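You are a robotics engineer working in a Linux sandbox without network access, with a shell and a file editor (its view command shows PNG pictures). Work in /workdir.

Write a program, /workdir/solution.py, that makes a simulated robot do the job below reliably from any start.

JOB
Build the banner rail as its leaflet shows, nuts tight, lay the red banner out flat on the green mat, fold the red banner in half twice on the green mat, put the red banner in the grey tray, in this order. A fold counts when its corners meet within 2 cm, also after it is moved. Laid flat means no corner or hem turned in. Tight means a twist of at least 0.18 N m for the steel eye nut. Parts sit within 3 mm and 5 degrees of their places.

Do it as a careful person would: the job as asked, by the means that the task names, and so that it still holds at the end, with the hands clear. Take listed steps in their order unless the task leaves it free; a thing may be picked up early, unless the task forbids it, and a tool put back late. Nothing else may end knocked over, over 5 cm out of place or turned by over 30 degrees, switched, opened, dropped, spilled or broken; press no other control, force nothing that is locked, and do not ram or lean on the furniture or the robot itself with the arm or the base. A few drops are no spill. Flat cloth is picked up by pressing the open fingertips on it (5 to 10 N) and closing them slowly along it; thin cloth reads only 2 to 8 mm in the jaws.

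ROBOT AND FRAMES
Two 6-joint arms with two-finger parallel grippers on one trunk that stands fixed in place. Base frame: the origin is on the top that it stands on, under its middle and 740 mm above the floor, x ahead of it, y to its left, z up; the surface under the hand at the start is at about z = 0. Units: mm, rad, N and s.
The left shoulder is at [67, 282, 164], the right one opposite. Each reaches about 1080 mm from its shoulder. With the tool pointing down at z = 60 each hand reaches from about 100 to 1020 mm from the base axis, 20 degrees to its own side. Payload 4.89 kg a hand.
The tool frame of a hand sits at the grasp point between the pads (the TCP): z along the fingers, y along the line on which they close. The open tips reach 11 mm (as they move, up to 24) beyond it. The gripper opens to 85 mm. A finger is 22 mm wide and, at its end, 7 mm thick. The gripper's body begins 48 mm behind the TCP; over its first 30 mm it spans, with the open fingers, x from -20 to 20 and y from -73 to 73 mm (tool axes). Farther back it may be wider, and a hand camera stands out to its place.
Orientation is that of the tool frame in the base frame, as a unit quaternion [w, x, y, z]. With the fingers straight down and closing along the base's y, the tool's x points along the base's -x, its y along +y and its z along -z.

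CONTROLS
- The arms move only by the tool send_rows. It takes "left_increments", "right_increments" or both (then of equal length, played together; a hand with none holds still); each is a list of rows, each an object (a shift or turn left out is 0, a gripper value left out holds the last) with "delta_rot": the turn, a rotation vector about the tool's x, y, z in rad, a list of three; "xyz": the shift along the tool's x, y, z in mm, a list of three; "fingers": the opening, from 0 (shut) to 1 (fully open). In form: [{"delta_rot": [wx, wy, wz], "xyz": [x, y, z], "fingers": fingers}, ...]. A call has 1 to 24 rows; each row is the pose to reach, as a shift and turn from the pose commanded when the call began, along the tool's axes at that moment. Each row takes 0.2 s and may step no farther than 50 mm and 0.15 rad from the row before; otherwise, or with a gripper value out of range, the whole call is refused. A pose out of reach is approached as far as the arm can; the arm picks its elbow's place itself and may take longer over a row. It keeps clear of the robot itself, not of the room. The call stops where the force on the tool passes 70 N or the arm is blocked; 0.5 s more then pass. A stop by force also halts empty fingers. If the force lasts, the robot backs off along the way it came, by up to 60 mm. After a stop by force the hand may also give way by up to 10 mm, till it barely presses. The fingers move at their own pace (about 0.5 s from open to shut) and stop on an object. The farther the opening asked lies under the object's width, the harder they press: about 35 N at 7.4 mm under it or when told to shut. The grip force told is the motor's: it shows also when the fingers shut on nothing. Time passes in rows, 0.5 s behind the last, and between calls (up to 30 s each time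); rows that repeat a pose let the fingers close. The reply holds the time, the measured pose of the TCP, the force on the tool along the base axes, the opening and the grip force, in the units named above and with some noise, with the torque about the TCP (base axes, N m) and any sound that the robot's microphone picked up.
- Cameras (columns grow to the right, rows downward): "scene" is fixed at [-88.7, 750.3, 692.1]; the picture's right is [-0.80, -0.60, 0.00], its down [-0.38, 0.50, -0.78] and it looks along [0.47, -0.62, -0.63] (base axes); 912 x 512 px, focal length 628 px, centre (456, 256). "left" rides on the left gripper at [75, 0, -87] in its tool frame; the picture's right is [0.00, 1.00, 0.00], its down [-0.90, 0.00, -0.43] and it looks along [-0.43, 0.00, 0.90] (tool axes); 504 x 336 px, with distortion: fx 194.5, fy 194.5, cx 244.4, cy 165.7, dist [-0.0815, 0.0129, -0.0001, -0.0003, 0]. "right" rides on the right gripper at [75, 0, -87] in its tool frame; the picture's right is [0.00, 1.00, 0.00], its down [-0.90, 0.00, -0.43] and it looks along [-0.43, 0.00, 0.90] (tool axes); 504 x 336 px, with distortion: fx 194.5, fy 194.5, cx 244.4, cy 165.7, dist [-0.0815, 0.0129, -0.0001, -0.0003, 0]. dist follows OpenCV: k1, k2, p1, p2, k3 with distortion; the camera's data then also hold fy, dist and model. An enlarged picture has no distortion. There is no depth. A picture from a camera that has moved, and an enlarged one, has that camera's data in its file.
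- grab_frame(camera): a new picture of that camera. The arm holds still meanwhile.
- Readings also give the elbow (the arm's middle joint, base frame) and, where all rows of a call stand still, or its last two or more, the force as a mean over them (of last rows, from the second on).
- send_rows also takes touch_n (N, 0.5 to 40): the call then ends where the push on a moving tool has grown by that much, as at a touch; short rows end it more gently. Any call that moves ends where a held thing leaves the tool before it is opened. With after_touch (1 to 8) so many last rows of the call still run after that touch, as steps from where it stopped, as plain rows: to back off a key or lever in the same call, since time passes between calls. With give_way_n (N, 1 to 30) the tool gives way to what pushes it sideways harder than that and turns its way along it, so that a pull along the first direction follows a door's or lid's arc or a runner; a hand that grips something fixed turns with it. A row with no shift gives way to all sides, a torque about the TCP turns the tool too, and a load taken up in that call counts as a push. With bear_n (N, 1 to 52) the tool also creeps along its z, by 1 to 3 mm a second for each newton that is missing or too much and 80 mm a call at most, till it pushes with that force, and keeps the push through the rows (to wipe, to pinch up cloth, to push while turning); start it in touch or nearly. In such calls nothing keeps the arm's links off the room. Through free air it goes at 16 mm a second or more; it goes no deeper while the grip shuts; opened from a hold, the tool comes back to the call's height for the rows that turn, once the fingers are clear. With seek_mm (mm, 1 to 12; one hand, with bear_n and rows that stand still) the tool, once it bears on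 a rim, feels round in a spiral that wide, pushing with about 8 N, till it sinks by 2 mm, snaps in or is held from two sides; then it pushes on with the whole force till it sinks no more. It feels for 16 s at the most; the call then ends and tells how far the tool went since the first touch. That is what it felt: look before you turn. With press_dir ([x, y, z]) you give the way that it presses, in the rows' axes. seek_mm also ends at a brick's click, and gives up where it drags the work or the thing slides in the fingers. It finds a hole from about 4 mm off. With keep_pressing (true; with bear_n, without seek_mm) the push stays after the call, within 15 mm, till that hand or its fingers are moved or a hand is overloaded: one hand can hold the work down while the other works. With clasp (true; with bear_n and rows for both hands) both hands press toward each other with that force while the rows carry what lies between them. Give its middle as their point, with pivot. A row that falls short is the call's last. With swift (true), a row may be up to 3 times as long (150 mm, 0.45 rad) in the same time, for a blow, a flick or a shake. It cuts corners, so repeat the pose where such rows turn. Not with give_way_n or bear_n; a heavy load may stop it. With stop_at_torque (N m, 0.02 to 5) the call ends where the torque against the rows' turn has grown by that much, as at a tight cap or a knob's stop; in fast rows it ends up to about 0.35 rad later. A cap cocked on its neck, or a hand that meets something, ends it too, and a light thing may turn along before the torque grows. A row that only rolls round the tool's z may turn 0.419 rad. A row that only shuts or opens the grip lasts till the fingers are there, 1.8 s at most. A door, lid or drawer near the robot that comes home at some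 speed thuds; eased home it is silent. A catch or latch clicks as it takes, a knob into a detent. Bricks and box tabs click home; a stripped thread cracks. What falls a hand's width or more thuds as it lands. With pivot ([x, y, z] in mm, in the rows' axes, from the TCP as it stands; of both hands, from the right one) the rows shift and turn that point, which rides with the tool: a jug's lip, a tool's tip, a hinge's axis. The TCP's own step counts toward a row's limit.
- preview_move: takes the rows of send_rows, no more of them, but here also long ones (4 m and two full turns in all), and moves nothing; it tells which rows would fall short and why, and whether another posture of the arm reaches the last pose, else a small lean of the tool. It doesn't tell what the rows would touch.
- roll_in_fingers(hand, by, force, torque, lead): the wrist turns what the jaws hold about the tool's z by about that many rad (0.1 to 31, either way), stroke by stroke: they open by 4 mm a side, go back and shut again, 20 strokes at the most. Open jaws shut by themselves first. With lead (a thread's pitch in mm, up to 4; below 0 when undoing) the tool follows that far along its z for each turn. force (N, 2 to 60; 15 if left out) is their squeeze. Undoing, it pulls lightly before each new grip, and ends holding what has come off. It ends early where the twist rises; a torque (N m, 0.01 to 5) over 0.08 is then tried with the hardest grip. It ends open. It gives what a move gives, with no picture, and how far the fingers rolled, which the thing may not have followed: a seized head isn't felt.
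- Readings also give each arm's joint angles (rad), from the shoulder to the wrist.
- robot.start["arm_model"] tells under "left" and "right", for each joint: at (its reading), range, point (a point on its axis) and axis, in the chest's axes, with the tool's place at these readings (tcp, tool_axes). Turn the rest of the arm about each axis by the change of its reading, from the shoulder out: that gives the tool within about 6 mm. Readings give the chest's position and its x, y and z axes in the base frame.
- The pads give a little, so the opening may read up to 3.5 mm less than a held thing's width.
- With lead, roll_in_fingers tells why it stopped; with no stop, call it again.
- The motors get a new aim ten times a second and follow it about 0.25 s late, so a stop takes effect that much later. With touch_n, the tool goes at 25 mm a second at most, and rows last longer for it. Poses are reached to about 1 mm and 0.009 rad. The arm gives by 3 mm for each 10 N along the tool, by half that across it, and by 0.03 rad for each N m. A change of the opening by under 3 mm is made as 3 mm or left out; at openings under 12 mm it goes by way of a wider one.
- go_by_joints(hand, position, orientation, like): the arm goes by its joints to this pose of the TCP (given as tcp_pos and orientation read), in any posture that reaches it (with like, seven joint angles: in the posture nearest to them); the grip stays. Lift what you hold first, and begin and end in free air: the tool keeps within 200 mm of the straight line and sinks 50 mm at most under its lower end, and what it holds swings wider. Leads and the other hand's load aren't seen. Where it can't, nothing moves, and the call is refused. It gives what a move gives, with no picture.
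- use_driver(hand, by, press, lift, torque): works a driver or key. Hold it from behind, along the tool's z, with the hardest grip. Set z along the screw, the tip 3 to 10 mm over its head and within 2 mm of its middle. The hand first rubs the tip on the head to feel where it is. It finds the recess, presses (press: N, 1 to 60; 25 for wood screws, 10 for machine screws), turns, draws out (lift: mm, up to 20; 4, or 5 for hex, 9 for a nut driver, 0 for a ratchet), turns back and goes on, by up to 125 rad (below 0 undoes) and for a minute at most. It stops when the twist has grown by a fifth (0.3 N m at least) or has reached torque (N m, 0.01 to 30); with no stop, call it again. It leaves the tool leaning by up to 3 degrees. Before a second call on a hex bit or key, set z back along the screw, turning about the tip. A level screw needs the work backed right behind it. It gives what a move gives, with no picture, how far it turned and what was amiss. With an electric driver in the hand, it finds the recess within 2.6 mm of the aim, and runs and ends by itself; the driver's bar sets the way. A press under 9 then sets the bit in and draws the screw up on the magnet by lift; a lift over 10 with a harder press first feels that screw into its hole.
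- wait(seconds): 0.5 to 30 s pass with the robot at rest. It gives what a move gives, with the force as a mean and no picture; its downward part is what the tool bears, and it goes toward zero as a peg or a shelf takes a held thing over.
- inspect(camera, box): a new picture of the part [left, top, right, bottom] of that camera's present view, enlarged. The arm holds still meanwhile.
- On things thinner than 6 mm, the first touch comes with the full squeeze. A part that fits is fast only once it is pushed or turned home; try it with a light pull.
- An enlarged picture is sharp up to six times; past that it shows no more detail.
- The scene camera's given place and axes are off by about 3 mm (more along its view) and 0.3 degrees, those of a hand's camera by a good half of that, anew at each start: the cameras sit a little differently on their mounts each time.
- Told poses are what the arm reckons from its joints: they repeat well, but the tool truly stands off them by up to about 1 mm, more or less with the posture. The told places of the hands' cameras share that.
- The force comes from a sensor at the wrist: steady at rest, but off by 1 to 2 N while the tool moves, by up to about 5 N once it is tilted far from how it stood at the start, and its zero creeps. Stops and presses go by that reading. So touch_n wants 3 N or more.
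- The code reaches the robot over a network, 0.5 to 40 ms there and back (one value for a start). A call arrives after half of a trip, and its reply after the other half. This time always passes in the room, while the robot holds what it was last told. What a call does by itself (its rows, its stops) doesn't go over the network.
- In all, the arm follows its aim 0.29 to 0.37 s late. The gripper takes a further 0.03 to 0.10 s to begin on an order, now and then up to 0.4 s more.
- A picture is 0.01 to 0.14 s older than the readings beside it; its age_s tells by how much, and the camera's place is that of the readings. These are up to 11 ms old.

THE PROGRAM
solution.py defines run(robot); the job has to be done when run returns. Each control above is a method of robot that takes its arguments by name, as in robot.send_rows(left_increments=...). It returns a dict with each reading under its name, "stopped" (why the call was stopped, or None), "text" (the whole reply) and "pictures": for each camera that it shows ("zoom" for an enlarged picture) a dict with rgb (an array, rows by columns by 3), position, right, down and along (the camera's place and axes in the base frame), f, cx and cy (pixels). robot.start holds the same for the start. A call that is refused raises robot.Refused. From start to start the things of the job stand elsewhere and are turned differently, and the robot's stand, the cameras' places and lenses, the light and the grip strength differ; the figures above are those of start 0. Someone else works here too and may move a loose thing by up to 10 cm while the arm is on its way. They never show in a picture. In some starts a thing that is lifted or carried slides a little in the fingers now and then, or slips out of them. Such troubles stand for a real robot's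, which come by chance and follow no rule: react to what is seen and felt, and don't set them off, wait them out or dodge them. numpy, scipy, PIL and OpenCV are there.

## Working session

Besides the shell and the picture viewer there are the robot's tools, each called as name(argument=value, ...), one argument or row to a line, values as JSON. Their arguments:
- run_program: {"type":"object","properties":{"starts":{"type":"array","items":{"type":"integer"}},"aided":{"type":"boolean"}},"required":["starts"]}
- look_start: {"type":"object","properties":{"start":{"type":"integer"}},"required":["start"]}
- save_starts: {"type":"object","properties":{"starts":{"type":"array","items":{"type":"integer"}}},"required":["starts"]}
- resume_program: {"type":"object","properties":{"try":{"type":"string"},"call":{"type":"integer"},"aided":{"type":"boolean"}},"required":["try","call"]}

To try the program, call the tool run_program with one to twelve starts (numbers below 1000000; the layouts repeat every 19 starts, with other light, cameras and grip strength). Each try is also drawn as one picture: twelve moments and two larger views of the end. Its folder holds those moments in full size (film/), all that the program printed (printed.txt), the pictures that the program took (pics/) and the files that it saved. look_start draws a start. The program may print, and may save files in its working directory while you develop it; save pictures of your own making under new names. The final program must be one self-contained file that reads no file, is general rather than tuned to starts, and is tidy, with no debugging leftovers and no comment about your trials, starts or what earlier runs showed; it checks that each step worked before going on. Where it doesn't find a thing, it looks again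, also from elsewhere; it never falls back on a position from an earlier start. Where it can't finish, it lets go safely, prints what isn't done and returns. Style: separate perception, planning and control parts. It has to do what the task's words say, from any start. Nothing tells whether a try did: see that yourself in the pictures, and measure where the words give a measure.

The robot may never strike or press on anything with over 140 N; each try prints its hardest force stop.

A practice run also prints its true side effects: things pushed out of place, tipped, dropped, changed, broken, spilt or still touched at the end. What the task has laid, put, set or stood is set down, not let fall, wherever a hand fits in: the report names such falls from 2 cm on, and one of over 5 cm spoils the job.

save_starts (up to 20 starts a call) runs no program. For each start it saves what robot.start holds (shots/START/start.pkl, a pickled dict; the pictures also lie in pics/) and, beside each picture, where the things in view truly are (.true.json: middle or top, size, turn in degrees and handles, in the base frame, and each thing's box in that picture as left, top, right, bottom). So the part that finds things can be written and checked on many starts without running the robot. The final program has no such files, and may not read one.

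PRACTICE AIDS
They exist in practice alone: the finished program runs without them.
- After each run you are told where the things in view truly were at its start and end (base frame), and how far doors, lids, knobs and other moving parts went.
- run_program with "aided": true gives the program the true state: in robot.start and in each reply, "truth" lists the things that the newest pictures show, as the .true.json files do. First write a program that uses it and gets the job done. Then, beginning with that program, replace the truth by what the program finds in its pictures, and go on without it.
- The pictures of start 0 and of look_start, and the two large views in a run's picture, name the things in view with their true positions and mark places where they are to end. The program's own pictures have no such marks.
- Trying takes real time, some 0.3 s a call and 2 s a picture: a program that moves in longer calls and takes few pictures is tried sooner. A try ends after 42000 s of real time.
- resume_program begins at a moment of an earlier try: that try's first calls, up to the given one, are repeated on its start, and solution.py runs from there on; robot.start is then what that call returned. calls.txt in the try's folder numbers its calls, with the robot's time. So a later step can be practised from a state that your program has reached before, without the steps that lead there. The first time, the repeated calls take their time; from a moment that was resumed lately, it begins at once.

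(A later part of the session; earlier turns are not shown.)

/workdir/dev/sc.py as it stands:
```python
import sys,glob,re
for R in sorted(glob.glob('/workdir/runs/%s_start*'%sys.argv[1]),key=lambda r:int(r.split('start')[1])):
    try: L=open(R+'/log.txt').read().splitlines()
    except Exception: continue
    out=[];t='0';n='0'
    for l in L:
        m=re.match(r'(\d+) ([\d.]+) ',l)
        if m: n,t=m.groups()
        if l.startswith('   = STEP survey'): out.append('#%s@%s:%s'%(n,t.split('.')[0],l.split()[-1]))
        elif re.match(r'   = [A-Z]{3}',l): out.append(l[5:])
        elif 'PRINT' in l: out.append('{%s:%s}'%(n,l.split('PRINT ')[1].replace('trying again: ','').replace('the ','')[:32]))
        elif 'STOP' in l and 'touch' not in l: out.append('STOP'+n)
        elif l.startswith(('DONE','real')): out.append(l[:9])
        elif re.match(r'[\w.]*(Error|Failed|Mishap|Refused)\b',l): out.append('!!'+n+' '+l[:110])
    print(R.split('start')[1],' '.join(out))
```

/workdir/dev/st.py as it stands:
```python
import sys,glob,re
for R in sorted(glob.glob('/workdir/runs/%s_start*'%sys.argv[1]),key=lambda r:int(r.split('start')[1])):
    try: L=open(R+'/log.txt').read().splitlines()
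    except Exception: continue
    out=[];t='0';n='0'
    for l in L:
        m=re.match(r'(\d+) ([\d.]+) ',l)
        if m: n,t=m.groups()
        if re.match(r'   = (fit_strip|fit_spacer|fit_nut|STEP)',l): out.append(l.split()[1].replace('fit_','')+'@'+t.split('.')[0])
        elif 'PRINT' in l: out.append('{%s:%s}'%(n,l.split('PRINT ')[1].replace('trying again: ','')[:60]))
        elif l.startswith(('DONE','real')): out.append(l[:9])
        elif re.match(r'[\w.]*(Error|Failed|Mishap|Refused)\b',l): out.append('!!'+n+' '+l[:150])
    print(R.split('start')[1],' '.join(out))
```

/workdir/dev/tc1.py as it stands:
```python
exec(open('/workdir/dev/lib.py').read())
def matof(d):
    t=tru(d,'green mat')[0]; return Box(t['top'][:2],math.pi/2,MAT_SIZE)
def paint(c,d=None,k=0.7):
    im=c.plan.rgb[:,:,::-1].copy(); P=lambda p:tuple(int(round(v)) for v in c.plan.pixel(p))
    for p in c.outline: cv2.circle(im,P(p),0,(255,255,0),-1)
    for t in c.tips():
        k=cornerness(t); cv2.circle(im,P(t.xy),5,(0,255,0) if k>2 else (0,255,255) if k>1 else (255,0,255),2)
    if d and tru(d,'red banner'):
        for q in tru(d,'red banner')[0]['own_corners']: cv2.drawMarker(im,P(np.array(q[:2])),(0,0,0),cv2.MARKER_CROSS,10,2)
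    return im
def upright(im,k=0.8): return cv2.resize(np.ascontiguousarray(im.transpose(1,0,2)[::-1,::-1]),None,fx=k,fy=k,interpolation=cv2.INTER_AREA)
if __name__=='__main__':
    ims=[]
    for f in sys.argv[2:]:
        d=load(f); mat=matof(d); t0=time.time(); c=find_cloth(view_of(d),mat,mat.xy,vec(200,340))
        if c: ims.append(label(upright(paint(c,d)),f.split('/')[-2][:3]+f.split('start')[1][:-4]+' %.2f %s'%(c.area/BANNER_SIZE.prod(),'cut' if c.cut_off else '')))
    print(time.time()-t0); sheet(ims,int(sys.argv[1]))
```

run_program(
  starts=[96,97,98,99,100,102,104,106,109,110,112,113],
  aided=true,
)

```text
start 96: the program ran to its end; ended at 668 s after 398 calls; force stops 0; side effects: banner is still touched; picture: runs/036_start96/film.png
truly, at the start (base frame, mm): black clamp strip middle [274.0, 326.0, 5.0], turned 2.0 degrees; white nylon spacer middle [481.0, 351.0, 5.0], turned 51.0 degrees; white nylon spacer middle [385.0, 391.0, 5.0], turned -67.0 degrees; steel eye nut middle [201.0, 441.0, 8.0], turned -91.0 degrees; steel eye nut middle [267.0, 393.0, 8.0], turned -107.0 degrees; red banner middle [366.0, -69.0, 24.0], its own corners [[283.0, -182.0, 4.0], [388.0, -138.0, 4.0], [530.0, -93.0, 4.0], [363.0, -4.0, 37.0]], 23% lying open; green mat top [372.0, -100.0, 3.0], turned -90.0 degrees; banner rail leaflet middle [648.0, 215.0, 133.0], turned -91.0 degrees; banner rail middle [372.0, 235.0, 29.0], turned 0.0 degrees
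truly, at the end (base frame, mm): black clamp strip middle [371.0, 236.0, 28.0], turned 0.0 degrees; white nylon spacer middle [485.0, 236.0, 38.0], turned 5.0 degrees; white nylon spacer middle [256.0, 236.0, 38.0], turned -128.0 degrees; steel eye nut middle [486.0, 236.0, 63.0], turned 10.0 degrees; steel eye nut middle [256.0, 236.0, 63.0], turned 6.0 degrees; red banner middle [434.0, -87.0, 9.0], its own corners [[308.0, 44.0, 4.0], [439.0, 143.0, 12.0], [301.0, -239.0, 9.0], [502.0, -310.0, 4.0]], 56% lying open; green mat top [372.0, -100.0, 3.0], turned -90.0 degrees; banner rail middle [371.0, 236.0, 29.0], turned 0.0 degrees; banner rail leaflet middle [648.0, 215.0, 133.0], turned -91.0 degrees; grey tray middle [387.0, -535.0, 18.0], turned -96.0 degrees

start 97: the program ran to its end; ended at 646 s after 377 calls; force stops 0; side effects: none; picture: runs/036_start97/film.png
truly, at the start (base frame, mm): black clamp strip middle [368.0, 299.0, 5.0], turned -2.0 degrees; white nylon spacer middle [593.0, 460.0, 5.0], turned 127.0 degrees; white nylon spacer middle [242.0, 399.0, 5.0], turned -10.0 degrees; steel eye nut middle [485.0, 400.0, 8.0], turned 90.0 degrees; steel eye nut middle [328.0, 450.0, 8.0], turned 117.0 degrees; red banner middle [361.0, -112.0, 27.0], its own corners [[287.0, -202.0, 4.0], [369.0, -169.0, 4.0], [480.0, -174.0, 7.0], [373.0, -75.0, 52.0]], 21% lying open; green mat top [372.0, -100.0, 3.0], turned -90.0 degrees; grey tray top [452.0, -519.0, 4.0], turned -91.0 degrees; banner rail leaflet middle [644.0, 200.0, 133.0], turned -90.0 degrees; banner rail middle [372.0, 235.0, 29.0], turned 0.0 degrees
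truly, at the end (base frame, mm): black clamp strip middle [371.0, 235.0, 28.0], turned 0.0 degrees; white nylon spacer middle [487.0, 235.0, 38.0], turned -50.0 degrees; white nylon spacer middle [257.0, 234.0, 38.0], turned 165.0 degrees; steel eye nut middle [257.0, 235.0, 63.0], turned 10.0 degrees; steel eye nut middle [487.0, 235.0, 63.0], turned 9.0 degrees; red banner middle [397.0, -51.0, 5.0], its own corners [[518.0, 171.0, 4.0], [258.0, 148.0, 13.0], [256.0, -261.0, 4.0], [527.0, -263.0, 4.0]], 96% lying open; green mat top [372.0, -100.0, 3.0], turned -90.0 degrees; grey tray middle [452.0, -519.0, 18.0], turned -91.0 degrees; banner rail middle [372.0, 235.0, 29.0], turned 0.0 degrees; banner rail leaflet middle [644.0, 200.0, 133.0], turned -90.0 degrees

start 98: the program ran to its end; ended at 546 s after 325 calls; force stops 0; side effects: none; picture: runs/036_start98/film.png
truly, at the start (base frame, mm): black clamp strip middle [281.0, 273.0, 5.0], turned -8.0 degrees; white nylon spacer middle [319.0, 386.0, 5.0], turned -124.0 degrees; white nylon spacer middle [305.0, 342.0, 5.0], turned -88.0 degrees; steel eye nut middle [383.0, 407.0, 8.0], turned 104.0 degrees; steel eye nut middle [250.0, 381.0, 8.0], turned 20.0 degrees; red banner middle [312.0, -154.0, 25.0], its own corners [[256.0, -279.0, 4.0], [343.0, -218.0, 4.0], [473.0, -159.0, 4.0], [303.0, -81.0, 16.0]], 25% lying open; green mat top [322.0, -150.0, 3.0], turned -90.0 degrees; banner rail leaflet middle [599.0, 197.0, 133.0], turned -90.0 degrees; banner rail middle [322.0, 185.0, 29.0], turned 0.0 degrees
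truly, at the end (base frame, mm): black clamp strip middle [322.0, 186.0, 28.0], turned 0.0 degrees; white nylon spacer middle [437.0, 185.0, 38.0], turned -167.0 degrees; white nylon spacer middle [208.0, 186.0, 38.0], turned -161.0 degrees; steel eye nut middle [437.0, 185.0, 63.0], turned 11.0 degrees; steel eye nut middle [207.0, 186.0, 63.0], turned 11.0 degrees; red banner middle [416.0, -592.0, 10.0], its own corners [[324.0, -509.0, 8.0], [323.0, -514.0, 10.0], [327.0, -529.0, 11.0], [323.0, -512.0, 6.0]], 24% lying open; green mat top [322.0, -150.0, 3.0], turned -90.0 degrees; grey tray top [424.0, -590.0, 4.0], turned -95.0 degrees; banner rail middle [322.0, 186.0, 29.0], turned 0.0 degrees; grey tray middle [424.0, -590.0, 18.0], turned -95.0 degrees; banner rail leaflet middle [599.0, 197.0, 133.0], turned -90.0 degrees

start 99: the program ran to its end; ended at 356 s after 289 calls; force stops 0; side effects: none; picture: runs/036_start99/film.png
truly, at the start (base frame, mm): black clamp strip middle [284.0, 264.0, 5.0], turned 1.0 degrees; white nylon spacer middle [188.0, 314.0, 5.0], turned 52.0 degrees; white nylon spacer middle [377.0, 425.0, 5.0], turned -130.0 degrees; steel eye nut middle [263.0, 392.0, 8.0], turned 166.0 degrees; steel eye nut middle [450.0, 377.0, 8.0], turned 155.0 degrees; red banner middle [323.0, -114.0, 22.0], its own corners [[215.0, -198.0, 4.0], [311.0, -188.0, 4.0], [486.0, -181.0, 4.0], [342.0, -17.0, 4.0]], 33% lying open; green mat top [322.0, -150.0, 3.0], turned -90.0 degrees; grey tray top [346.0, -604.0, 4.0], turned -77.0 degrees; banner rail leaflet middle [600.0, 178.0, 133.0], turned -91.0 degrees
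truly, at the end (base frame, mm): black clamp strip middle [323.0, 185.0, 28.0], turned 0.0 degrees; white nylon spacer middle [207.0, 185.0, 38.0], turned -90.0 degrees; white nylon spacer middle [438.0, 185.0, 38.0], turned 166.0 degrees; steel eye nut middle [207.0, 185.0, 63.0], turned 11.0 degrees; steel eye nut middle [155.0, 38.0, 10.0], turned -144.0 degrees; red banner middle [323.0, -114.0, 22.0], its own corners [[215.0, -198.0, 4.0], [311.0, -188.0, 4.0], [486.0, -181.0, 4.0], [342.0, -17.0, 4.0]], 33% lying open; banner rail middle [322.0, 185.0, 29.0], turned 0.0 degrees

start 100: the program ran to its end; ended at 644 s after 413 calls; force stops 0; side effects: none; picture: runs/036_start100/film.png
truly, at the start (base frame, mm): black clamp strip middle [384.0, 306.0, 5.0], turned 0.0 degrees; white nylon spacer middle [284.0, 445.0, 5.0], turned 137.0 degrees; white nylon spacer middle [442.0, 401.0, 5.0], turned 87.0 degrees; steel eye nut middle [171.0, 362.0, 8.0], turned -104.0 degrees; steel eye nut middle [281.0, 382.0, 8.0], turned -63.0 degrees; red banner middle [353.0, -125.0, 26.0], its own corners [[233.0, -179.0, 4.0], [344.0, -186.0, 4.0], [462.0, -229.0, 18.0], [304.0, -120.0, 53.0]], 21% lying open; green mat top [372.0, -100.0, 3.0], turned -90.0 degrees; grey tray top [332.0, -533.0, 4.0], turned -93.0 degrees; banner rail leaflet middle [648.0, 210.0, 133.0], turned -90.0 degrees; banner rail middle [372.0, 235.0, 29.0], turned 0.0 degrees
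truly, at the end (base frame, mm): black clamp strip middle [372.0, 235.0, 28.0], turned 0.0 degrees; white nylon spacer middle [487.0, 235.0, 38.0], turned 70.0 degrees; white nylon spacer middle [257.0, 236.0, 38.0], turned 25.0 degrees; steel eye nut middle [487.0, 235.0, 63.0], turned -172.0 degrees; steel eye nut middle [256.0, 236.0, 63.0], turned 11.0 degrees; red banner middle [401.0, -1.0, 5.0], its own corners [[554.0, -209.0, 4.0], [279.0, -225.0, 4.0], [255.0, 207.0, 1.0], [498.0, 186.0, 18.0]], 99% lying open; green mat top [372.0, -100.0, 3.0], turned -90.0 degrees; grey tray top [332.0, -533.0, 4.0], turned -93.0 degrees; grey tray middle [332.0, -533.0, 18.0], turned -93.0 degrees; banner rail leaflet middle [648.0, 210.0, 133.0], turned -90.0 degrees; banner rail middle [371.0, 235.0, 29.0], turned 0.0 degrees

start 102: the program ran to its end; ended at 689 s after 433 calls; force stops 0; side effects: banner is still touched; picture: runs/036_start102/film.png
truly, at the start (base frame, mm): black clamp strip middle [291.0, 327.0, 5.0], turned -10.0 degrees; white nylon spacer middle [506.0, 321.0, 5.0], turned -42.0 degrees; white nylon spacer middle [386.0, 446.0, 5.0], turned -62.0 degrees; steel eye nut middle [317.0, 457.0, 8.0], turned -10.0 degrees; steel eye nut middle [453.0, 474.0, 8.0], turned 43.0 degrees; red banner middle [330.0, -58.0, 24.0], its own corners [[265.0, -158.0, 4.0], [351.0, -159.0, 4.0], [498.0, -65.0, 10.0], [323.0, 27.0, 30.0]], 23% lying open; green mat top [372.0, -100.0, 3.0], turned -90.0 degrees; grey tray top [389.0, -511.0, 4.0], turned -88.0 degrees; banner rail leaflet middle [644.0, 200.0, 133.0], turned -90.0 degrees; banner rail middle [372.0, 235.0, 29.0], turned 0.0 degrees
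truly, at the end (base frame, mm): black clamp strip middle [373.0, 235.0, 28.0], turned -1.0 degrees; white nylon spacer middle [258.0, 235.0, 38.0], turned -61.0 degrees; white nylon spacer middle [488.0, 234.0, 38.0], turned -149.0 degrees; steel eye nut middle [258.0, 236.0, 63.0], turned 12.0 degrees; steel eye nut middle [488.0, 234.0, 63.0], turned 12.0 degrees; red banner middle [379.0, -89.0, 4.0], its own corners [[528.0, -294.0, 4.0], [255.0, -314.0, 4.0], [230.0, 122.0, 4.0], [496.0, 119.0, 4.0]], 99% lying open; green mat top [372.0, -100.0, 3.0], turned -90.0 degrees; grey tray top [389.0, -511.0, 4.0], turned -88.0 degrees; banner rail middle [373.0, 235.0, 29.0], turned 0.0 degrees; grey tray middle [389.0, -511.0, 18.0], turned -88.0 degrees; banner rail leaflet middle [644.0, 200.0, 133.0], turned -90.0 degrees

start 104: the program ran to its end; ended at 653 s after 399 calls; force stops 0; side effects: banner is still touched; picture: runs/036_start104/film.png
truly, at the start (base frame, mm): black clamp strip middle [335.0, 309.0, 5.0], turned 5.0 degrees; white nylon spacer middle [228.0, 432.0, 5.0], turned 68.0 degrees; white nylon spacer middle [340.0, 411.0, 5.0], turned 73.0 degrees; steel eye nut middle [478.0, 378.0, 8.0], turned -180.0 degrees; steel eye nut middle [388.0, 449.0, 8.0], turned -36.0 degrees; red banner middle [359.0, -37.0, 25.0], its own corners [[294.0, -137.0, 4.0], [380.0, -95.0, 4.0], [520.0, -39.0, 22.0], [330.0, -47.0, 69.0]], 22% lying open; green mat top [372.0, -100.0, 3.0], turned -90.0 degrees; grey tray top [382.0, -515.0, 4.0], turned -91.0 degrees; banner rail leaflet middle [644.0, 200.0, 133.0], turned -90.0 degrees; banner rail middle [372.0, 235.0, 29.0], turned 0.0 degrees
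truly, at the end (base frame, mm): black clamp strip middle [372.0, 236.0, 28.0], turned 0.0 degrees; white nylon spacer middle [257.0, 235.0, 38.0], turned 14.0 degrees; steel eye nut middle [257.0, 236.0, 63.0], turned 11.0 degrees; steel eye nut middle [487.0, 236.0, 63.0], turned -170.0 degrees; red banner middle [372.0, -139.0, 24.0], its own corners [[352.0, -129.0, 4.0], [289.0, 81.0, 4.0], [403.0, -234.0, 4.0], [377.0, -352.0, 61.0]], 41% lying open; green mat top [372.0, -100.0, 3.0], turned -90.0 degrees; grey tray top [382.0, -515.0, 4.0], turned -91.0 degrees; banner rail middle [372.0, 236.0, 29.0], turned 0.0 degrees; grey tray middle [382.0, -515.0, 18.0], turned -91.0 degrees; banner rail leaflet middle [644.0, 200.0, 133.0], turned -90.0 degrees

start 106: the program ran to its end; ended at 643 s after 385 calls; force stops 0; side effects: banner is still touched; picture: runs/036_start106/film.png
truly, at the start (base frame, mm): black clamp strip middle [342.0, 320.0, 5.0], turned 4.0 degrees; white nylon spacer middle [219.0, 421.0, 5.0], turned -105.0 degrees; white nylon spacer middle [376.0, 406.0, 5.0], turned -48.0 degrees; steel eye nut middle [328.0, 385.0, 8.0], turned 74.0 degrees; steel eye nut middle [450.0, 418.0, 8.0], turned -160.0 degrees; red banner middle [399.0, -164.0, 27.0], its own corners [[323.0, -252.0, 4.0], [410.0, -221.0, 4.0], [537.0, -193.0, 4.0], [370.0, -95.0, 33.0]], 21% lying open; green mat top [372.0, -100.0, 3.0], turned -90.0 degrees; grey tray top [443.0, -546.0, 4.0], turned -91.0 degrees; banner rail leaflet middle [644.0, 200.0, 133.0], turned -90.0 degrees; banner rail middle [372.0, 235.0, 29.0], turned 0.0 degrees
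truly, at the end (base frame, mm): black clamp strip middle [370.0, 236.0, 28.0], turned 0.0 degrees; white nylon spacer middle [256.0, 236.0, 38.0], turned -98.0 degrees; steel eye nut middle [256.0, 236.0, 63.0], turned 9.0 degrees; steel eye nut middle [486.0, 236.0, 63.0], turned 9.0 degrees; red banner middle [396.0, -140.0, 22.0], its own corners [[369.0, -349.0, 59.0], [454.0, -167.0, 4.0], [421.0, 69.0, 4.0], [376.0, -83.0, 4.0]], 45% lying open; green mat top [372.0, -100.0, 3.0], turned -90.0 degrees; grey tray top [443.0, -546.0, 4.0], turned -91.0 degrees; banner rail middle [371.0, 236.0, 29.0], turned 0.0 degrees; grey tray middle [443.0, -546.0, 18.0], turned -91.0 degrees; banner rail leaflet middle [644.0, 200.0, 133.0], turned -90.0 degrees

start 109: the program ran to its end; ended at 670 s after 382 calls; force stops 0; side effects: none; picture: runs/036_start109/film.png
truly, at the start (base frame, mm): black clamp strip middle [323.0, 244.0, 5.0], turned -1.0 degrees; white nylon spacer middle [51.0, 286.0, 5.0], turned 14.0 degrees; white nylon spacer middle [378.0, 402.0, 5.0], turned -44.0 degrees; steel eye nut middle [282.0, 403.0, 8.0], turned 101.0 degrees; steel eye nut middle [423.0, 355.0, 8.0], turned 171.0 degrees; red banner middle [326.0, -177.0, 23.0], its own corners [[211.0, -254.0, 4.0], [317.0, -257.0, 4.0], [479.0, -253.0, 4.0], [343.0, -102.0, 4.0]], 31% lying open; grey tray top [358.0, -594.0, 4.0], turned -96.0 degrees; banner rail leaflet middle [594.0, 150.0, 133.0], turned -90.0 degrees; banner rail middle [322.0, 185.0, 29.0], turned 0.0 degrees
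truly, at the end (base frame, mm): black clamp strip middle [320.0, 186.0, 28.0], turned 0.0 degrees; white nylon spacer middle [436.0, 186.0, 38.0], turned -102.0 degrees; steel eye nut middle [436.0, 186.0, 63.0], turned -173.0 degrees; steel eye nut middle [206.0, 186.0, 63.0], turned 13.0 degrees; red banner middle [346.0, -101.0, 5.0], its own corners [[477.0, 118.0, 8.0], [208.0, 109.0, 8.0], [206.0, -288.0, 11.0], [475.0, -315.0, 4.0]], 96% lying open; green mat top [322.0, -150.0, 3.0], turned -90.0 degrees; grey tray top [358.0, -594.0, 4.0], turned -96.0 degrees; banner rail middle [321.0, 186.0, 29.0], turned 0.0 degrees; banner rail leaflet middle [594.0, 150.0, 133.0], turned -90.0 degrees; grey tray middle [358.0, -594.0, 18.0], turned -96.0 degrees

start 110: the program ran to its end; ended at 661 s after 380 calls; force stops 0; side effects: banner is still touched; picture: runs/036_start110/film.png
truly, at the start (base frame, mm): black clamp strip middle [300.0, 312.0, 5.0], turned 5.0 degrees; white nylon spacer middle [300.0, 430.0, 5.0], turned 51.0 degrees; white nylon spacer middle [259.0, 398.0, 5.0], turned -105.0 degrees; steel eye nut middle [380.0, 442.0, 8.0], turned -59.0 degrees; steel eye nut middle [477.0, 400.0, 8.0], turned 154.0 degrees; red banner middle [340.0, -57.0, 23.0], its own corners [[254.0, -171.0, 4.0], [360.0, -141.0, 4.0], [504.0, -59.0, 4.0], [342.0, 12.0, 29.0]], 24% lying open; green mat top [372.0, -100.0, 3.0], turned -90.0 degrees; grey tray top [465.0, -526.0, 4.0], turned -78.0 degrees; banner rail leaflet middle [644.0, 200.0, 133.0], turned -90.0 degrees; banner rail middle [372.0, 235.0, 29.0], turned 0.0 degrees
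truly, at the end (base frame, mm): black clamp strip middle [373.0, 236.0, 28.0], turned 0.0 degrees; white nylon spacer middle [487.0, 235.0, 38.0], turned -9.0 degrees; white nylon spacer middle [257.0, 235.0, 38.0], turned -157.0 degrees; steel eye nut middle [487.0, 236.0, 63.0], turned 10.0 degrees; steel eye nut middle [257.0, 236.0, 63.0], turned 10.0 degrees; red banner middle [410.0, 44.0, 17.0], its own corners [[307.0, 91.0, 5.0], [291.0, 93.0, 4.0], [289.0, 89.0, 6.0], [312.0, 82.0, 4.0]], 25% lying open; green mat top [372.0, -100.0, 3.0], turned -90.0 degrees; banner rail leaflet middle [644.0, 200.0, 133.0], turned -90.0 degrees; banner rail middle [372.0, 236.0, 29.0], turned 0.0 degrees

start 112: the program ran to its end; ended at 642 s after 367 calls; force stops 0; side effects: banner is still touched; picture: runs/036_start112/film.png
truly, at the start (base frame, mm): black clamp strip middle [303.0, 340.0, 5.0], turned 4.0 degrees; white nylon spacer middle [214.0, 421.0, 5.0], turned 60.0 degrees; white nylon spacer middle [422.0, 392.0, 5.0], turned 169.0 degrees; steel eye nut middle [490.0, 322.0, 8.0], turned 15.0 degrees; steel eye nut middle [407.0, 451.0, 8.0], turned 106.0 degrees; red banner middle [354.0, -109.0, 25.0], its own corners [[235.0, -165.0, 4.0], [343.0, -169.0, 5.0], [484.0, -204.0, 4.0], [401.0, -43.0, 16.0]], 25% lying open; green mat top [372.0, -100.0, 3.0], turned -90.0 degrees; grey tray top [475.0, -522.0, 4.0], turned -70.0 degrees; banner rail leaflet middle [644.0, 200.0, 133.0], turned -90.0 degrees; banner rail middle [372.0, 235.0, 29.0], turned 0.0 degrees
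truly, at the end (base frame, mm): black clamp strip middle [372.0, 236.0, 28.0], turned 0.0 degrees; white nylon spacer middle [256.0, 235.0, 38.0], turned 111.0 degrees; steel eye nut middle [256.0, 236.0, 63.0], turned 13.0 degrees; steel eye nut middle [486.0, 236.0, 63.0], turned 11.0 degrees; red banner middle [391.0, -39.0, 6.0], its own corners [[522.0, 146.0, 4.0], [292.0, 155.0, 4.0], [259.0, -262.0, 4.0], [529.0, -210.0, 4.0]], 91% lying open; grey tray top [475.0, -522.0, 4.0], turned -70.0 degrees; banner rail leaflet middle [644.0, 200.0, 133.0], turned -90.0 degrees; banner rail middle [372.0, 236.0, 29.0], turned 0.0 degrees; grey tray middle [475.0, -522.0, 18.0], turned -70.0 degrees

start 113: the program ran to its end; ended at 731 s after 460 calls; force stops 0; side effects: banner is still touched; picture: runs/036_start113/film.png
truly, at the start (base frame, mm): black clamp strip middle [372.0, 307.0, 5.0], turned 0.0 degrees; white nylon spacer middle [177.0, 214.0, 5.0], turned -117.0 degrees; white nylon spacer middle [449.0, 355.0, 5.0], turned -151.0 degrees; steel eye nut middle [250.0, 361.0, 8.0], turned -32.0 degrees; steel eye nut middle [279.0, 450.0, 8.0], turned 72.0 degrees; red banner middle [447.0, -120.0, 23.0], its own corners [[352.0, -218.0, 4.0], [455.0, -201.0, 4.0], [529.0, -165.0, 4.0], [427.0, 11.0, 4.0]], 28% lying open; green mat top [372.0, -100.0, 3.0], turned -90.0 degrees; grey tray top [329.0, -503.0, 4.0], turned -95.0 degrees; banner rail leaflet middle [644.0, 200.0, 133.0], turned -90.0 degrees; banner rail middle [372.0, 235.0, 29.0], turned 0.0 degrees
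truly, at the end (base frame, mm): black clamp strip middle [370.0, 235.0, 28.0], turned 0.0 degrees; white nylon spacer middle [486.0, 236.0, 38.0], turned 163.0 degrees; steel eye nut middle [256.0, 236.0, 63.0], turned 15.0 degrees; steel eye nut middle [486.0, 235.0, 63.0], turned 12.0 degrees; red banner middle [375.0, -58.0, 6.0], its own corners [[521.0, 106.0, 4.0], [284.0, 117.0, 5.0], [246.0, -275.0, 4.0], [510.0, -224.0, 4.0]], 89% lying open; green mat top [372.0, -100.0, 3.0], turned -90.0 degrees; banner rail leaflet middle [644.0, 200.0, 133.0], turned -90.0 degrees; banner rail middle [371.0, 236.0, 29.0], turned 0.0 degrees; grey tray middle [329.0, -503.0, 18.0], turned -95.0 degrees
```

```bash
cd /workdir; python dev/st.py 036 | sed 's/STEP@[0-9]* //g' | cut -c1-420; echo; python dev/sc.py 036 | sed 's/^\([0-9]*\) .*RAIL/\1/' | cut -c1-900
```

```text
96 strip@57 spacer@76 {82:the fingers missed the flat spacer} {84:the flat spacer is no longer where it was seen} spacer@110 nut@241 nut@398 !!398 SystemError: dev time limit real 4897
97 strip@54 spacer@72 spacer@114 nut@252 nut@375 !!377 SystemError: dev time limit real 4678
98 {53:the fingers missed the strip} strip@89 spacer@106 spacer@122 nut@248 nut@371 {324:done: the rail is built and the banner lies folded in the tr} DONE real 3712
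99 strip@56 spacer@75 spacer@104 {100:the lying nut slipped} nut@245 {179:the lying nut is no longer where it was seen} {194:the lying nut is no longer where it was seen} {210:the lying nut is no longer where it was seen} {225:the lying nut is no longer where it was seen} {241:the lying nut is no longer where it was seen} {256:the lying nut is no longer where it was seen} {271:the lying nut is no longer where it was 
100 strip@55 spacer@72 spacer@88 nut@210 {149:the right hand did not get where it was sent} {165:the lying nut slipped} nut@373 !!413 SystemError: dev time limit real 4269
102 {58:the strip slipped} strip@89 spacer@109 spacer@137 nut@275 nut@418 !!433 SystemError: dev time limit real 4695
104 strip@53 spacer@70 spacer@101 nut@222 {179:the right hand did not get where it was sent} nut@382 {255:the fingers did not get the banner} {382:the fingers did not get both layers of the banner} !!399 SystemError: dev time limit real 4317
106 strip@57 spacer@72 spacer@102 nut@226 nut@373 {340:the fingers did not get both layers of the banner} !!385 SystemError: dev time limit real 4701
109 strip@60 spacer@83 spacer@105 nut@231 {160:the standing nut slipped} nut@398 {309:the fingers did not get both layers of the banner} !!382 SystemError: dev time limit real 4802
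110 strip@57 spacer@82 spacer@102 nut@243 nut@386 !!380 SystemError: dev time limit real 4689
112 strip@56 spacer@78 spacer@102 nut@223 nut@369 !!367 SystemError: dev time limit real 4235
113 {58:the strip slipped} strip@105 spacer@122 spacer@137 nut@267 {197:the lying nut slipped} {214:the lying nut slipped} {249:the standing nut is no longer where it was seen} nut@460 {298:the right hand did not get where it was sent} !!460 SystemError: dev time limit real 4849

96 #248@401:0.23/o0.23 COR OPP NXT0 #284@461:1.00/o0.97 #295@478:1.00/o0.97 FLAT #306@498:0.52/P8 FOLD2 #322@536:0.27/S40 COR OPP NONXT #350@584:0.36/P66 COR OPP NONXT #376@629:0.35/P33 COR OPP !!398 SystemError: dev time limit real 4897
97 #225@378:0.21/o0.21 COR NOOPP #238@404:0.26/o0.24 COR OPP NONXT #265@453:0.86/o0.86 HEM-1 #278@475:1.00/o0.99 HEM-1 #291@497:0.99/o0.97 HEM-1 #304@518:1.01/o0.99 COR OPP NXT0 #338@579:0.97/o0.96 COR OPP NXT0 #373@641:0.97/o0.96 !!377 SystemError: dev time limit real 4678
98 #231@374:0.25/o0.25 COR OPP NXT0 #266@435:0.98/o0.97 #277@454:0.98/o0.97 STR #284@463:1.02/o0.99 FLAT #295@487:0.52/P6 FOLD2 #311@525:0.27/S19 STOW END/S20 {324:done: rail is built and banner l} DONE real 3712
99 STOP100 {100:lying nut slipped} STOP137 STOP161 {179:lying nut is no longer where it } {194:lying nut is no longer where it } {210:lying nut is no longer where it } {225:lying nut is no longer where it } {241:lying nut is no longer where it } {256:lying nut is no longer where it } {271:lying nut is no longer where it } {286:lying nut is no longer where it } {289:not done: rail, and laying out, } DONE real 1498
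100 #242@376:0.22/o0.21 COR OPP NONXT #272@423:0.51/o0.50 COR OPP NONXT #299@466:0.47/o0.45 COR OPP NONXT #327@512:0.36/o0.35 COR OPP NXT0 #361@569:0.82/o0.81 HEM+1 #374@591:0.99/o0.96 #385@608:0.98/o0.96 STR #392@616:1.00/o1.00 STR #399@625:1.01/o0.99 STR #406@633:1.01/o1.00 SCR !!413 SystemError: dev time limit real 4269
102 #269@421:0.22/o0.23 COR OPP NONXT #299@467:0.63/o0.63 COR OPP NONXT #327@515:0.47/o0.47 COR OPP NONXT #355@564:0.60/o0.61 COR OPP NXT0 #390@623:0.94/o0.94 #401@640:0.96/o0.95 SCR #413@660:0.96/o0.96 SCR #428@682:0.94/o0.94 STR !!433 SystemError: dev time limit real 4695
104 #246@386:0.22/o0.22 {255:fingers did not get banner} #258@403:0.23/o0.23 COR OPP NXT0 #294@463:0.53/o0.54 COR OPP NXT0 #328@523:0.96/o0.95 #339@540:0.96/o0.95 SCR #351@559:0.99/o0.98 STR #358@568:1.01/o1.00 FLAT #368@588:0.51/P5 FOLD2 {382:fingers did not get both layers } #386@633:0.41/P3 COR !!399 SystemError: dev time limit real 4317
106 #236@376:0.20/o0.21 COR OPP NONXT #262@420:0.62/o0.59 COR OPP NXT0 #297@481:0.99/o0.97 #308@497:0.99/o0.97 STR #315@506:1.02/o1.00 FLAT #326@535:0.52/P5 FOLD2 {340:fingers did not get both layers } #344@578:0.40/P11 COR OPP NONXT #370@620:0.37/o0.36 COR OPP !!385 SystemError: dev time limit real 4701
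109 #231@401:0.31/o0.31 COR OPP NXT0 #266@460:0.99/o0.98 #277@477:0.99/o0.97 STR #284@486:1.00/o0.99 FLAT #295@511:0.52/P4 FOLD2 {309:fingers did not get both layers } #313@555:0.41/P10 COR OPP NONXT #339@598:0.62/o0.60 COR OPP NXT0 #375@659:0.98/o0.96 !!382 SystemError: dev time limit real 4802
110 #224@389:0.24/o0.24 COR OPP NXT0 #259@447:1.00/o0.99 #270@465:1.00/o0.99 STR #277@474:1.02/o1.00 FLAT #288@499:0.52/P6 FOLD2 #304@530:0.27/S16 COR OPP NXT0 #339@588:0.98/o0.97 #350@606:0.99/o0.97 STR #357@615:1.02/o0.99 FLAT #368@635:0.52/P4 FOLD2 !!380 SystemError: dev time limit real 4689
112 #211@373:0.24/o0.25 COR OPP NXT0 #245@431:0.98/o0.97 #256@449:0.99/o0.97 STR #263@458:1.01/o1.00 FLAT #274@479:0.52/P5 FOLD2 #290@510:0.25/S10 COR OPP NXT0 #326@573:0.96/o0.95 HEM+1 #338@594:0.93/o0.91 HEM-1 #351@617:0.99/o0.97 #362@635:1.00/o0.98 !!367 SystemError: dev time limit real 4235
113 {298:right hand did not get where it } #304@467:0.28/o0.28 COR OPP NONXT #332@515:0.61/o0.58 COR OPP NXT0 #366@575:0.99/o0.96 #377@592:1.02/o1.00 SCR #388@610:0.92/o0.91 COR OPP NXT0 #424@671:0.96/o0.94 HEM+1 #437@693:1.00/o0.96 HEM+1 #450@714:1.01/o0.98 !!460 SystemError: dev time limit real 4849
```

```bash
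cd /workdir && for s in 96 98 104 106 109 110 112; do echo "=== $s"; awk '/= FOLD2/{p=1} p{print; n++} n>27{exit}' runs/036_start$s/log.txt | grep -v "pic 0\|look_over\|come_over\|pic 1" | sed 's/ T-\?[0-9.]* j-\?[0-9.]*//g; s/take_both_layers<second_fold/tbl/; s/<take_both_layers//; s/\.[0-9]\([,)]\)/\1/g' | cut -c1-200 | head -19; done
```

```text
=== 96
   = FOLD2
310 501.9 tbl  l(395,62,28) F(0,0,-0) w78.3 r(393,-124,49) F(-0,-0,0) w85.1 
311 511.4 press bear_n=7 l(396,61,30) F(1,-0,7) w6.8 
312 512.4 tbl  l(396,61,43) F(0,0,-1) w6.8 r(393,-123,24) F(-0,0,0) w85.1 
313 516.6 press bear_n=7 r(393,-123,28) F(-1,-0,9) w29.6 
314 518.1 tbl  r(393,-123,43) F(0,0,-0) w34.6 
315 520.1 tbl  r(393,-123,43) F(0,0,0) w4.2 
316 520.9 tbl  r(393,-123,43) F(0,0,1) w4.2 
317 522.0 rise  l(396,61,63) F(0,0,-0) w6.8 r(393,-123,63) F(0,0,-0) w4.2 
318 527.4 carry<drape  l(509,-4,57) F(0,0,0) w6.8 r(326,-30,58) F(-2,0,-0) w4.2 
319 528.4 carry<drape  l(515,-50,28) F(0,0,0) w6.8 r(332,-76,29) F(-3,1,2) w4.6 
   C laid (301,56,4) (299,57,6) (296,45,7) (335,40,4) open 0.25 top 38.0
320 531.0 draw_off<drape  l(521,-96,103) F(1,-0,-0) w17.5 r(338,-122,103) F(-2,-0,-1) w18.2 
   C survey (301,57,4) (300,59,6) (296,47,7) (335,40,4) open 0.27 top 31.0
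   = STEP survey area 0.27/S40
   = sheet sides (132,225,155,213) gaps (1,5,1,3) dents (7,3,2,9) skew 6 (517,78) (292,62) (314,-91) (524,-53)
   = pinch [r (511,40) in-89 yaw3.17]
326 540.7 come_down<pinch  r(507,40,39) F(0,-0,0) w44.5 
327 543.8 press<pinch bear_n=7 r(509,19,30) F(-0,1,6) w2.7 
=== 98
   = FOLD2
299 491.1 tbl  l(347,12,27) F(-0,0,-0) w78.4 r(343,-174,49) F(-1,-0,0) w85.2 
300 500.6 press bear_n=7 l(347,12,29) F(1,-0,7) w6.4 
301 501.7 tbl  l(347,13,43) F(0,-0,-0) w6.0 r(343,-173,24) F(0,-0,1) w85.2 
302 506.0 press bear_n=7 r(343,-172,29) F(-1,-0,9) w30.4 
303 507.5 tbl  r(343,-172,43) F(-0,0,-0) w34.4 
304 510.4 tbl  r(343,-172,43) F(-0,-0,1) w4.0 
305 511.2 tbl  r(343,-172,43) F(-0,-0,1) w4.0 
306 512.3 rise  l(347,13,63) F(0,0,-0) w6.0 r(343,-172,63) F(-0,0,0) w3.6 
307 517.8 carry<drape  l(460,-55,57) F(-0,0,1) w4.4 r(277,-79,59) F(-0,0,0) w3.6 
308 518.9 carry<drape  l(467,-101,28) F(-1,1,2) w4.4 r(284,-124,30) F(-1,0,3) w4.0 
   C laid (257,18,4) (253,15,8) (248,2,9) (254,-2,5) open 0.27 top 33.0
309 521.0 draw_off<drape  l(473,-147,103) F(-0,0,2) w18.4 r(290,-170,105) F(-1,0,0) w18.0 
   C survey (257,18,4) (253,16,8) (249,3,9) (254,-1,4) open 0.28 top 20.0
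   = STEP survey area 0.27/S19
   = sheet sides (143,227,150,212) gaps (1,7,3,1) dents (2,1,3,11) skew 3 (475,26) (247,20) (263,-129) (475,-117)
   = STOW
   = pinch [r (368,-108) in93 yaw0.06]
317 531.0 come_down<pinch  r(368,-107,36) F(-0,-0,0) w55.6 
=== 104
   = FOLD2
372 591.6 tbl  l(348,67,27) F(-0,-0,-0) w78.4 r(348,-118,50) F(0,0,-0) w85.2 
373 601.3 press bear_n=7 l(348,67,29) F(-1,-0,8) w6.8 
374 602.4 tbl  l(348,68,44) F(-0,-0,-0) w6.4 r(348,-117,24) F(0,0,0) w85.2 
375 607.3 press bear_n=7 r(349,-117,29) F(0,0,9) w30.8 
376 608.8 tbl  r(349,-117,43) F(0,0,-0) w34.0 
377 620.3 tbl  r(349,-117,43) F(0,0,-0) w2.8 
378 621.2 tbl  r(349,-117,43) F(0,0,-0) w2.8 
379 622.3 rise  l(348,68,65) F(-0,-0,-1) w6.4 r(348,-117,63) F(0,0,-0) w2.8 
380 623.4 rise  l(347,68,41) F(-0,-0,0) w6.4 r(348,-116,39) F(0,0,1) w2.8 
   C laid (234,-127,4) (460,-124,7) (459,-127,8) (237,-127,6) open 0.38 top 50.0
381 626.5 press<unpinch bear_n=5 l(347,66,28) F(-0,-0,-0) w78.4 r(348,-117,30) F(0,0,0) w84.8 
382 627.8 rise<unpinch  l(347,67,87) F(-0,-0,-0) w78.8 r(348,-117,89) F(0,0,-0) w84.8 
   PRINT trying again: the fingers did not get both layers of the banner
383 628.9 recover<do  l(347,67,87) F(-0,-0,-0) w44.4 r(347,-117,90) F(0,0,-0) w44.0 
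384 629.8 recover<do  l(346,67,129) F(-0,-1,-0) w44.8 r(347,-117,129) F(0,0,-0) w44.0 
   C survey (232,-128,4) (472,-122,7) (471,-125,7) (234,-128,6) open 0.41 top 42.0
   = STEP survey area 0.41/P3
   = sheet sides (221,203,215,244) gaps (1,0,1,2) dents (2,9,2,12) skew 3 (451,88) (247,85) (230,-130) (475,-131)
=== 106
   = FOLD2
330 538.6 tbl  l(397,62,28) F(0,1,1) w78.0 r(393,-124,50) F(-0,0,0) w85.1 
331 548.0 press bear_n=7 l(397,62,30) F(0,0,7) w6.0 
332 549.6 tbl  l(397,62,45) F(0,0,0) w3.7 r(394,-123,24) F(-0,-0,0) w85.1 
333 553.6 press bear_n=7 r(394,-123,28) F(-1,-0,9) w29.7 
334 554.4 tbl  r(394,-122,43) F(-0,0,-0) w34.7 
335 565.8 tbl  r(394,-123,43) F(-0,-0,-0) w2.8 
336 566.6 tbl  r(394,-123,43) F(-0,-0,0) w2.8 
337 567.6 rise  l(397,62,66) F(-0,-0,0) w3.7 r(394,-123,64) F(-0,0,0) w2.8 
338 568.6 rise  l(397,62,42) F(0,-0,1) w3.7 r(395,-122,40) F(0,0,4) w2.8 
   C laid (512,-129,4) (288,-137,4) (288,-139,6) (501,-131,8) open 0.39 top 45.0
339 571.6 press<unpinch bear_n=5 l(397,61,37) F(0,-0,1) w78.4 r(394,-123,31) F(-0,0,1) w84.9 
340 572.8 rise<unpinch  l(396,62,97) F(1,0,0) w78.4 r(393,-123,92) F(0,0,0) w84.9 
   PRINT trying again: the fingers did not get both layers of the banner
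341 573.8 recover<do  l(396,62,97) F(1,1,0) w44.4 r(393,-123,92) F(0,0,-0) w43.9 
342 574.6 recover<do  l(396,62,130) F(1,0,1) w44.4 r(393,-123,130) F(0,0,-0) w43.9 
   C survey (514,-130,4) (286,-137,4) (286,-138,6) (504,-132,8) open 0.39 top 41.0
   = STEP survey area 0.40/P11
   = sheet sides (219,202,218,232) gaps (1,1,2,3) dents (2,9,1,7) skew 10 (496,84) (293,75) (281,-142) (513,-134)
=== 109
   = FOLD2
299 515.3 tbl  l(347,15,28) F(1,-0,0) w78.4 r(343,-174,49) F(-0,0,0) w85.2 
300 524.5 press bear_n=7 l(348,15,29) F(1,-0,7) w7.8 
301 525.6 tbl  l(348,15,44) F(1,-0,-0) w7.8 r(344,-171,24) F(-0,0,-0) w85.2 
302 529.6 press bear_n=7 r(344,-171,29) F(-0,0,9) w29.1 
303 531.0 tbl  r(344,-171,44) F(0,0,-0) w34.4 
304 542.7 tbl  r(344,-171,43) F(0,0,0) w3.1 
305 543.5 tbl  r(344,-171,43) F(0,0,0) w3.1 
306 544.6 rise  l(348,15,65) F(0,0,-0) w7.8 r(344,-171,63) F(0,0,0) w3.1 
307 545.6 rise  l(348,15,41) F(1,0,1) w7.8 r(344,-171,40) F(-0,0,3) w3.1 
   C laid (461,-178,4) (228,-176,4) (237,-180,6) (453,-180,5) open 0.4 top 44.0
308 548.6 press<unpinch bear_n=5 l(348,14,29) F(1,0,0) w78.4 r(344,-170,32) F(-0,0,1) w85.2 
309 549.9 rise<unpinch  l(348,14,89) F(0,0,-0) w78.7 r(343,-170,92) F(-0,0,0) w85.2 
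   PRINT trying again: the fingers did not get both layers of the banner
310 550.9 recover<do  l(348,14,89) F(0,0,-0) w45.0 r(343,-171,93) F(-0,-0,0) w45.0 
311 551.9 recover<do  l(347,15,130) F(0,0,0) w45.0 r(342,-170,130) F(-0,-0,0) w45.0 
   C survey (462,-179,4) (227,-177,4) (236,-182,6) (455,-182,5) open 0.41 top 45.0
   = STEP survey area 0.41/P10
   = sheet sides (217,208,216,237) gaps (2,2,5,4) dents (2,6,2,7) skew 7 (452,34) (243,32) (225,-183) (463,-182)
=== 110
   = FOLD2
292 503.0 tbl  l(402,66,27) F(-1,0,0) w78.4 r(400,-119,49) F(0,-0,-0) w85.1 
293 507.4 press bear_n=7 l(402,66,30) F(-1,-0,9) w9.9 
294 508.4 tbl  l(401,67,45) F(-0,-0,0) w9.6 r(399,-118,24) F(0,-0,0) w85.1 
295 512.7 press bear_n=7 r(400,-118,29) F(0,-0,9) w30.1 
296 513.5 tbl  r(400,-119,43) F(0,-0,-0) w33.9 
297 515.1 tbl  r(400,-119,43) F(0,-0,-0) w6.1 
298 515.9 tbl  r(400,-119,43) F(0,-0,-0) w6.1 
299 516.9 rise  l(401,67,66) F(-0,-0,-0) w9.6 r(400,-119,63) F(0,-0,-1) w6.1 
300 522.3 carry<drape  l(514,-0,57) F(-0,0,0) w9.3 r(333,-24,58) F(0,-0,1) w5.1 
301 523.4 carry<drape  l(521,-46,28) F(0,0,2) w9.3 r(338,-71,28) F(-0,0,2) w5.8 
   C laid (308,58,5) (297,56,6) (303,57,9) (310,46,4) open 0.26 top 51.0
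302 526.2 draw_off<drape  l(527,-91,103) F(-0,0,-0) w19.2 r(344,-117,103) F(-0,0,0) w17.6 
   C survey (336,60,5) (326,61,5) (331,60,8) (335,48,4) open 0.28 top 22.0
   = STEP survey area 0.27/S16
   = sheet sides (152,226,139,209) gaps (0,2,2,1) dents (10,2,1,4) skew 14 (557,59) (331,65) (323,-74) (532,-91)
   = pinch [r (370,55) in0 yaw-1.57]
308 534.0 come_down<pinch  r(370,55,38) F(0,-0,-0) w44.5 
309 537.0 press<pinch bear_n=7 r(393,56,30) F(-1,-0,6) w2.9 
=== 112
   = FOLD2
278 483.3 tbl  l(401,68,28) F(-0,-0,0) w78.3 r(394,-118,49) F(0,0,0) w85.1 
279 487.6 press bear_n=7 l(403,68,30) F(0,-0,8) w7.3 
280 488.7 tbl  l(402,68,45) F(0,-0,-0) w7.3 r(394,-117,24) F(0,0,0) w85.1 
281 493.0 press bear_n=7 r(395,-116,28) F(0,0,9) w29.9 
282 494.0 tbl  r(395,-116,43) F(0,0,-0) w34.1 
283 496.1 tbl  r(395,-116,43) F(0,0,0) w4.0 
284 497.0 tbl  r(395,-116,43) F(0,0,0) w4.0 
285 498.1 rise  l(402,68,65) F(-0,-0,-0) w7.3 r(394,-117,63) F(0,0,-0) w4.0 
286 503.6 carry<drape  l(512,1,59) F(-0,1,-0) w6.8 r(329,-22,58) F(1,0,-0) w4.0 
287 504.7 carry<drape  l(519,-45,29) F(0,2,0) w6.8 r(334,-68,30) F(1,0,2) w4.4 
   C laid (304,61,4) (304,62,6) (299,56,10) (304,54,4) open 0.24 top 35.0
288 506.8 draw_off<drape  l(525,-91,103) F(0,0,-0) w18.0 r(340,-115,103) F(0,-0,-0) w18.5 
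   C survey (305,62,4) (305,64,6) (299,57,11) (304,55,4) open 0.25 top 34.0
   = STEP survey area 0.25/S10
   = sheet sides (129,228,130,219) gaps (0,4,1,5) dents (6,1,2,31) skew 5 (526,83) (298,66) (315,-62) (534,-45)
   = pinch [r (341,60) in6 yaw-1.46]
294 514.1 come_down<pinch  r(342,60,39) F(0,0,0) w44.4 
295 517.2 press<pinch bear_n=7 r(364,63,31) F(-1,-0,9) w7.7 
```

```bash
cd /workdir && cat dev/pv.py; for s in 96 98 104 106 109 110 112; do awk '/= FOLD2/{p=1} p&&/pic .*survey/{print "'$s':" substr($3,1,3); exit}' runs/036_start$s/log.txt; done | tr '\n' ' '
```

```text
"""pv.py RUN COLS PITCH start:pic ... : plan views round the cloth with true corners"""
exec(open('/workdir/dev/tc1.py').read().split("if __name__")[0])
ims=[]
for a in sys.argv[4:]:
    s,n=a.split(':'); R='/workdir/runs/%s_start%s'%(sys.argv[1],s); d=load(glob.glob(R+'/%03d_*.pkl'%int(n))[0])
    b=tru(d,'red banner'); T=np.array(b[0]['own_corners']) if b else np.zeros((0,3)); c=np.array(b[0]['centre'][:2]) if b else np.array(d['state']['right_tcp_pos'][:2])
    H=float(os.environ.get('H',165)); p=Plan(view_of(d),c,H,float(os.environ.get('Z',6)),float(sys.argv[3])); im=p.rgb[:,:,::-1].copy(); P=lambda q:tuple(int(round(v)) for v in p.pixel(q))
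    if os.environ.get('E'):
        g=np.log(p.rgb.astype(np.float32).sum(2)+10); m=np.median(g[hue(p.rgb)>0.3]); im=np.repeat(np.clip(128+(g-m)*float(os.environ['E']),0,255).astype(np.uint8)[...,None],3,2)
    for k,t in enumerate(T): cv2.drawMarker(im,P(t[:2]),[(0,0,0),(255,0,0),(0,255,255),(255,255,255)][k],cv2.MARKER_CROSS,7,1)
    ims.append(label(upright(im,1),a))
sheet(ims,int(sys.argv[2]))
96:069 98:068 104:068 106:060 109:060 110:054 112:053 
```

```bash
cd /workdir && python dev/pv.py 036 4 0.9 96:69 98:68 110:54 112:53 104:68 106:60 109:60
```

```text
(no output)
```

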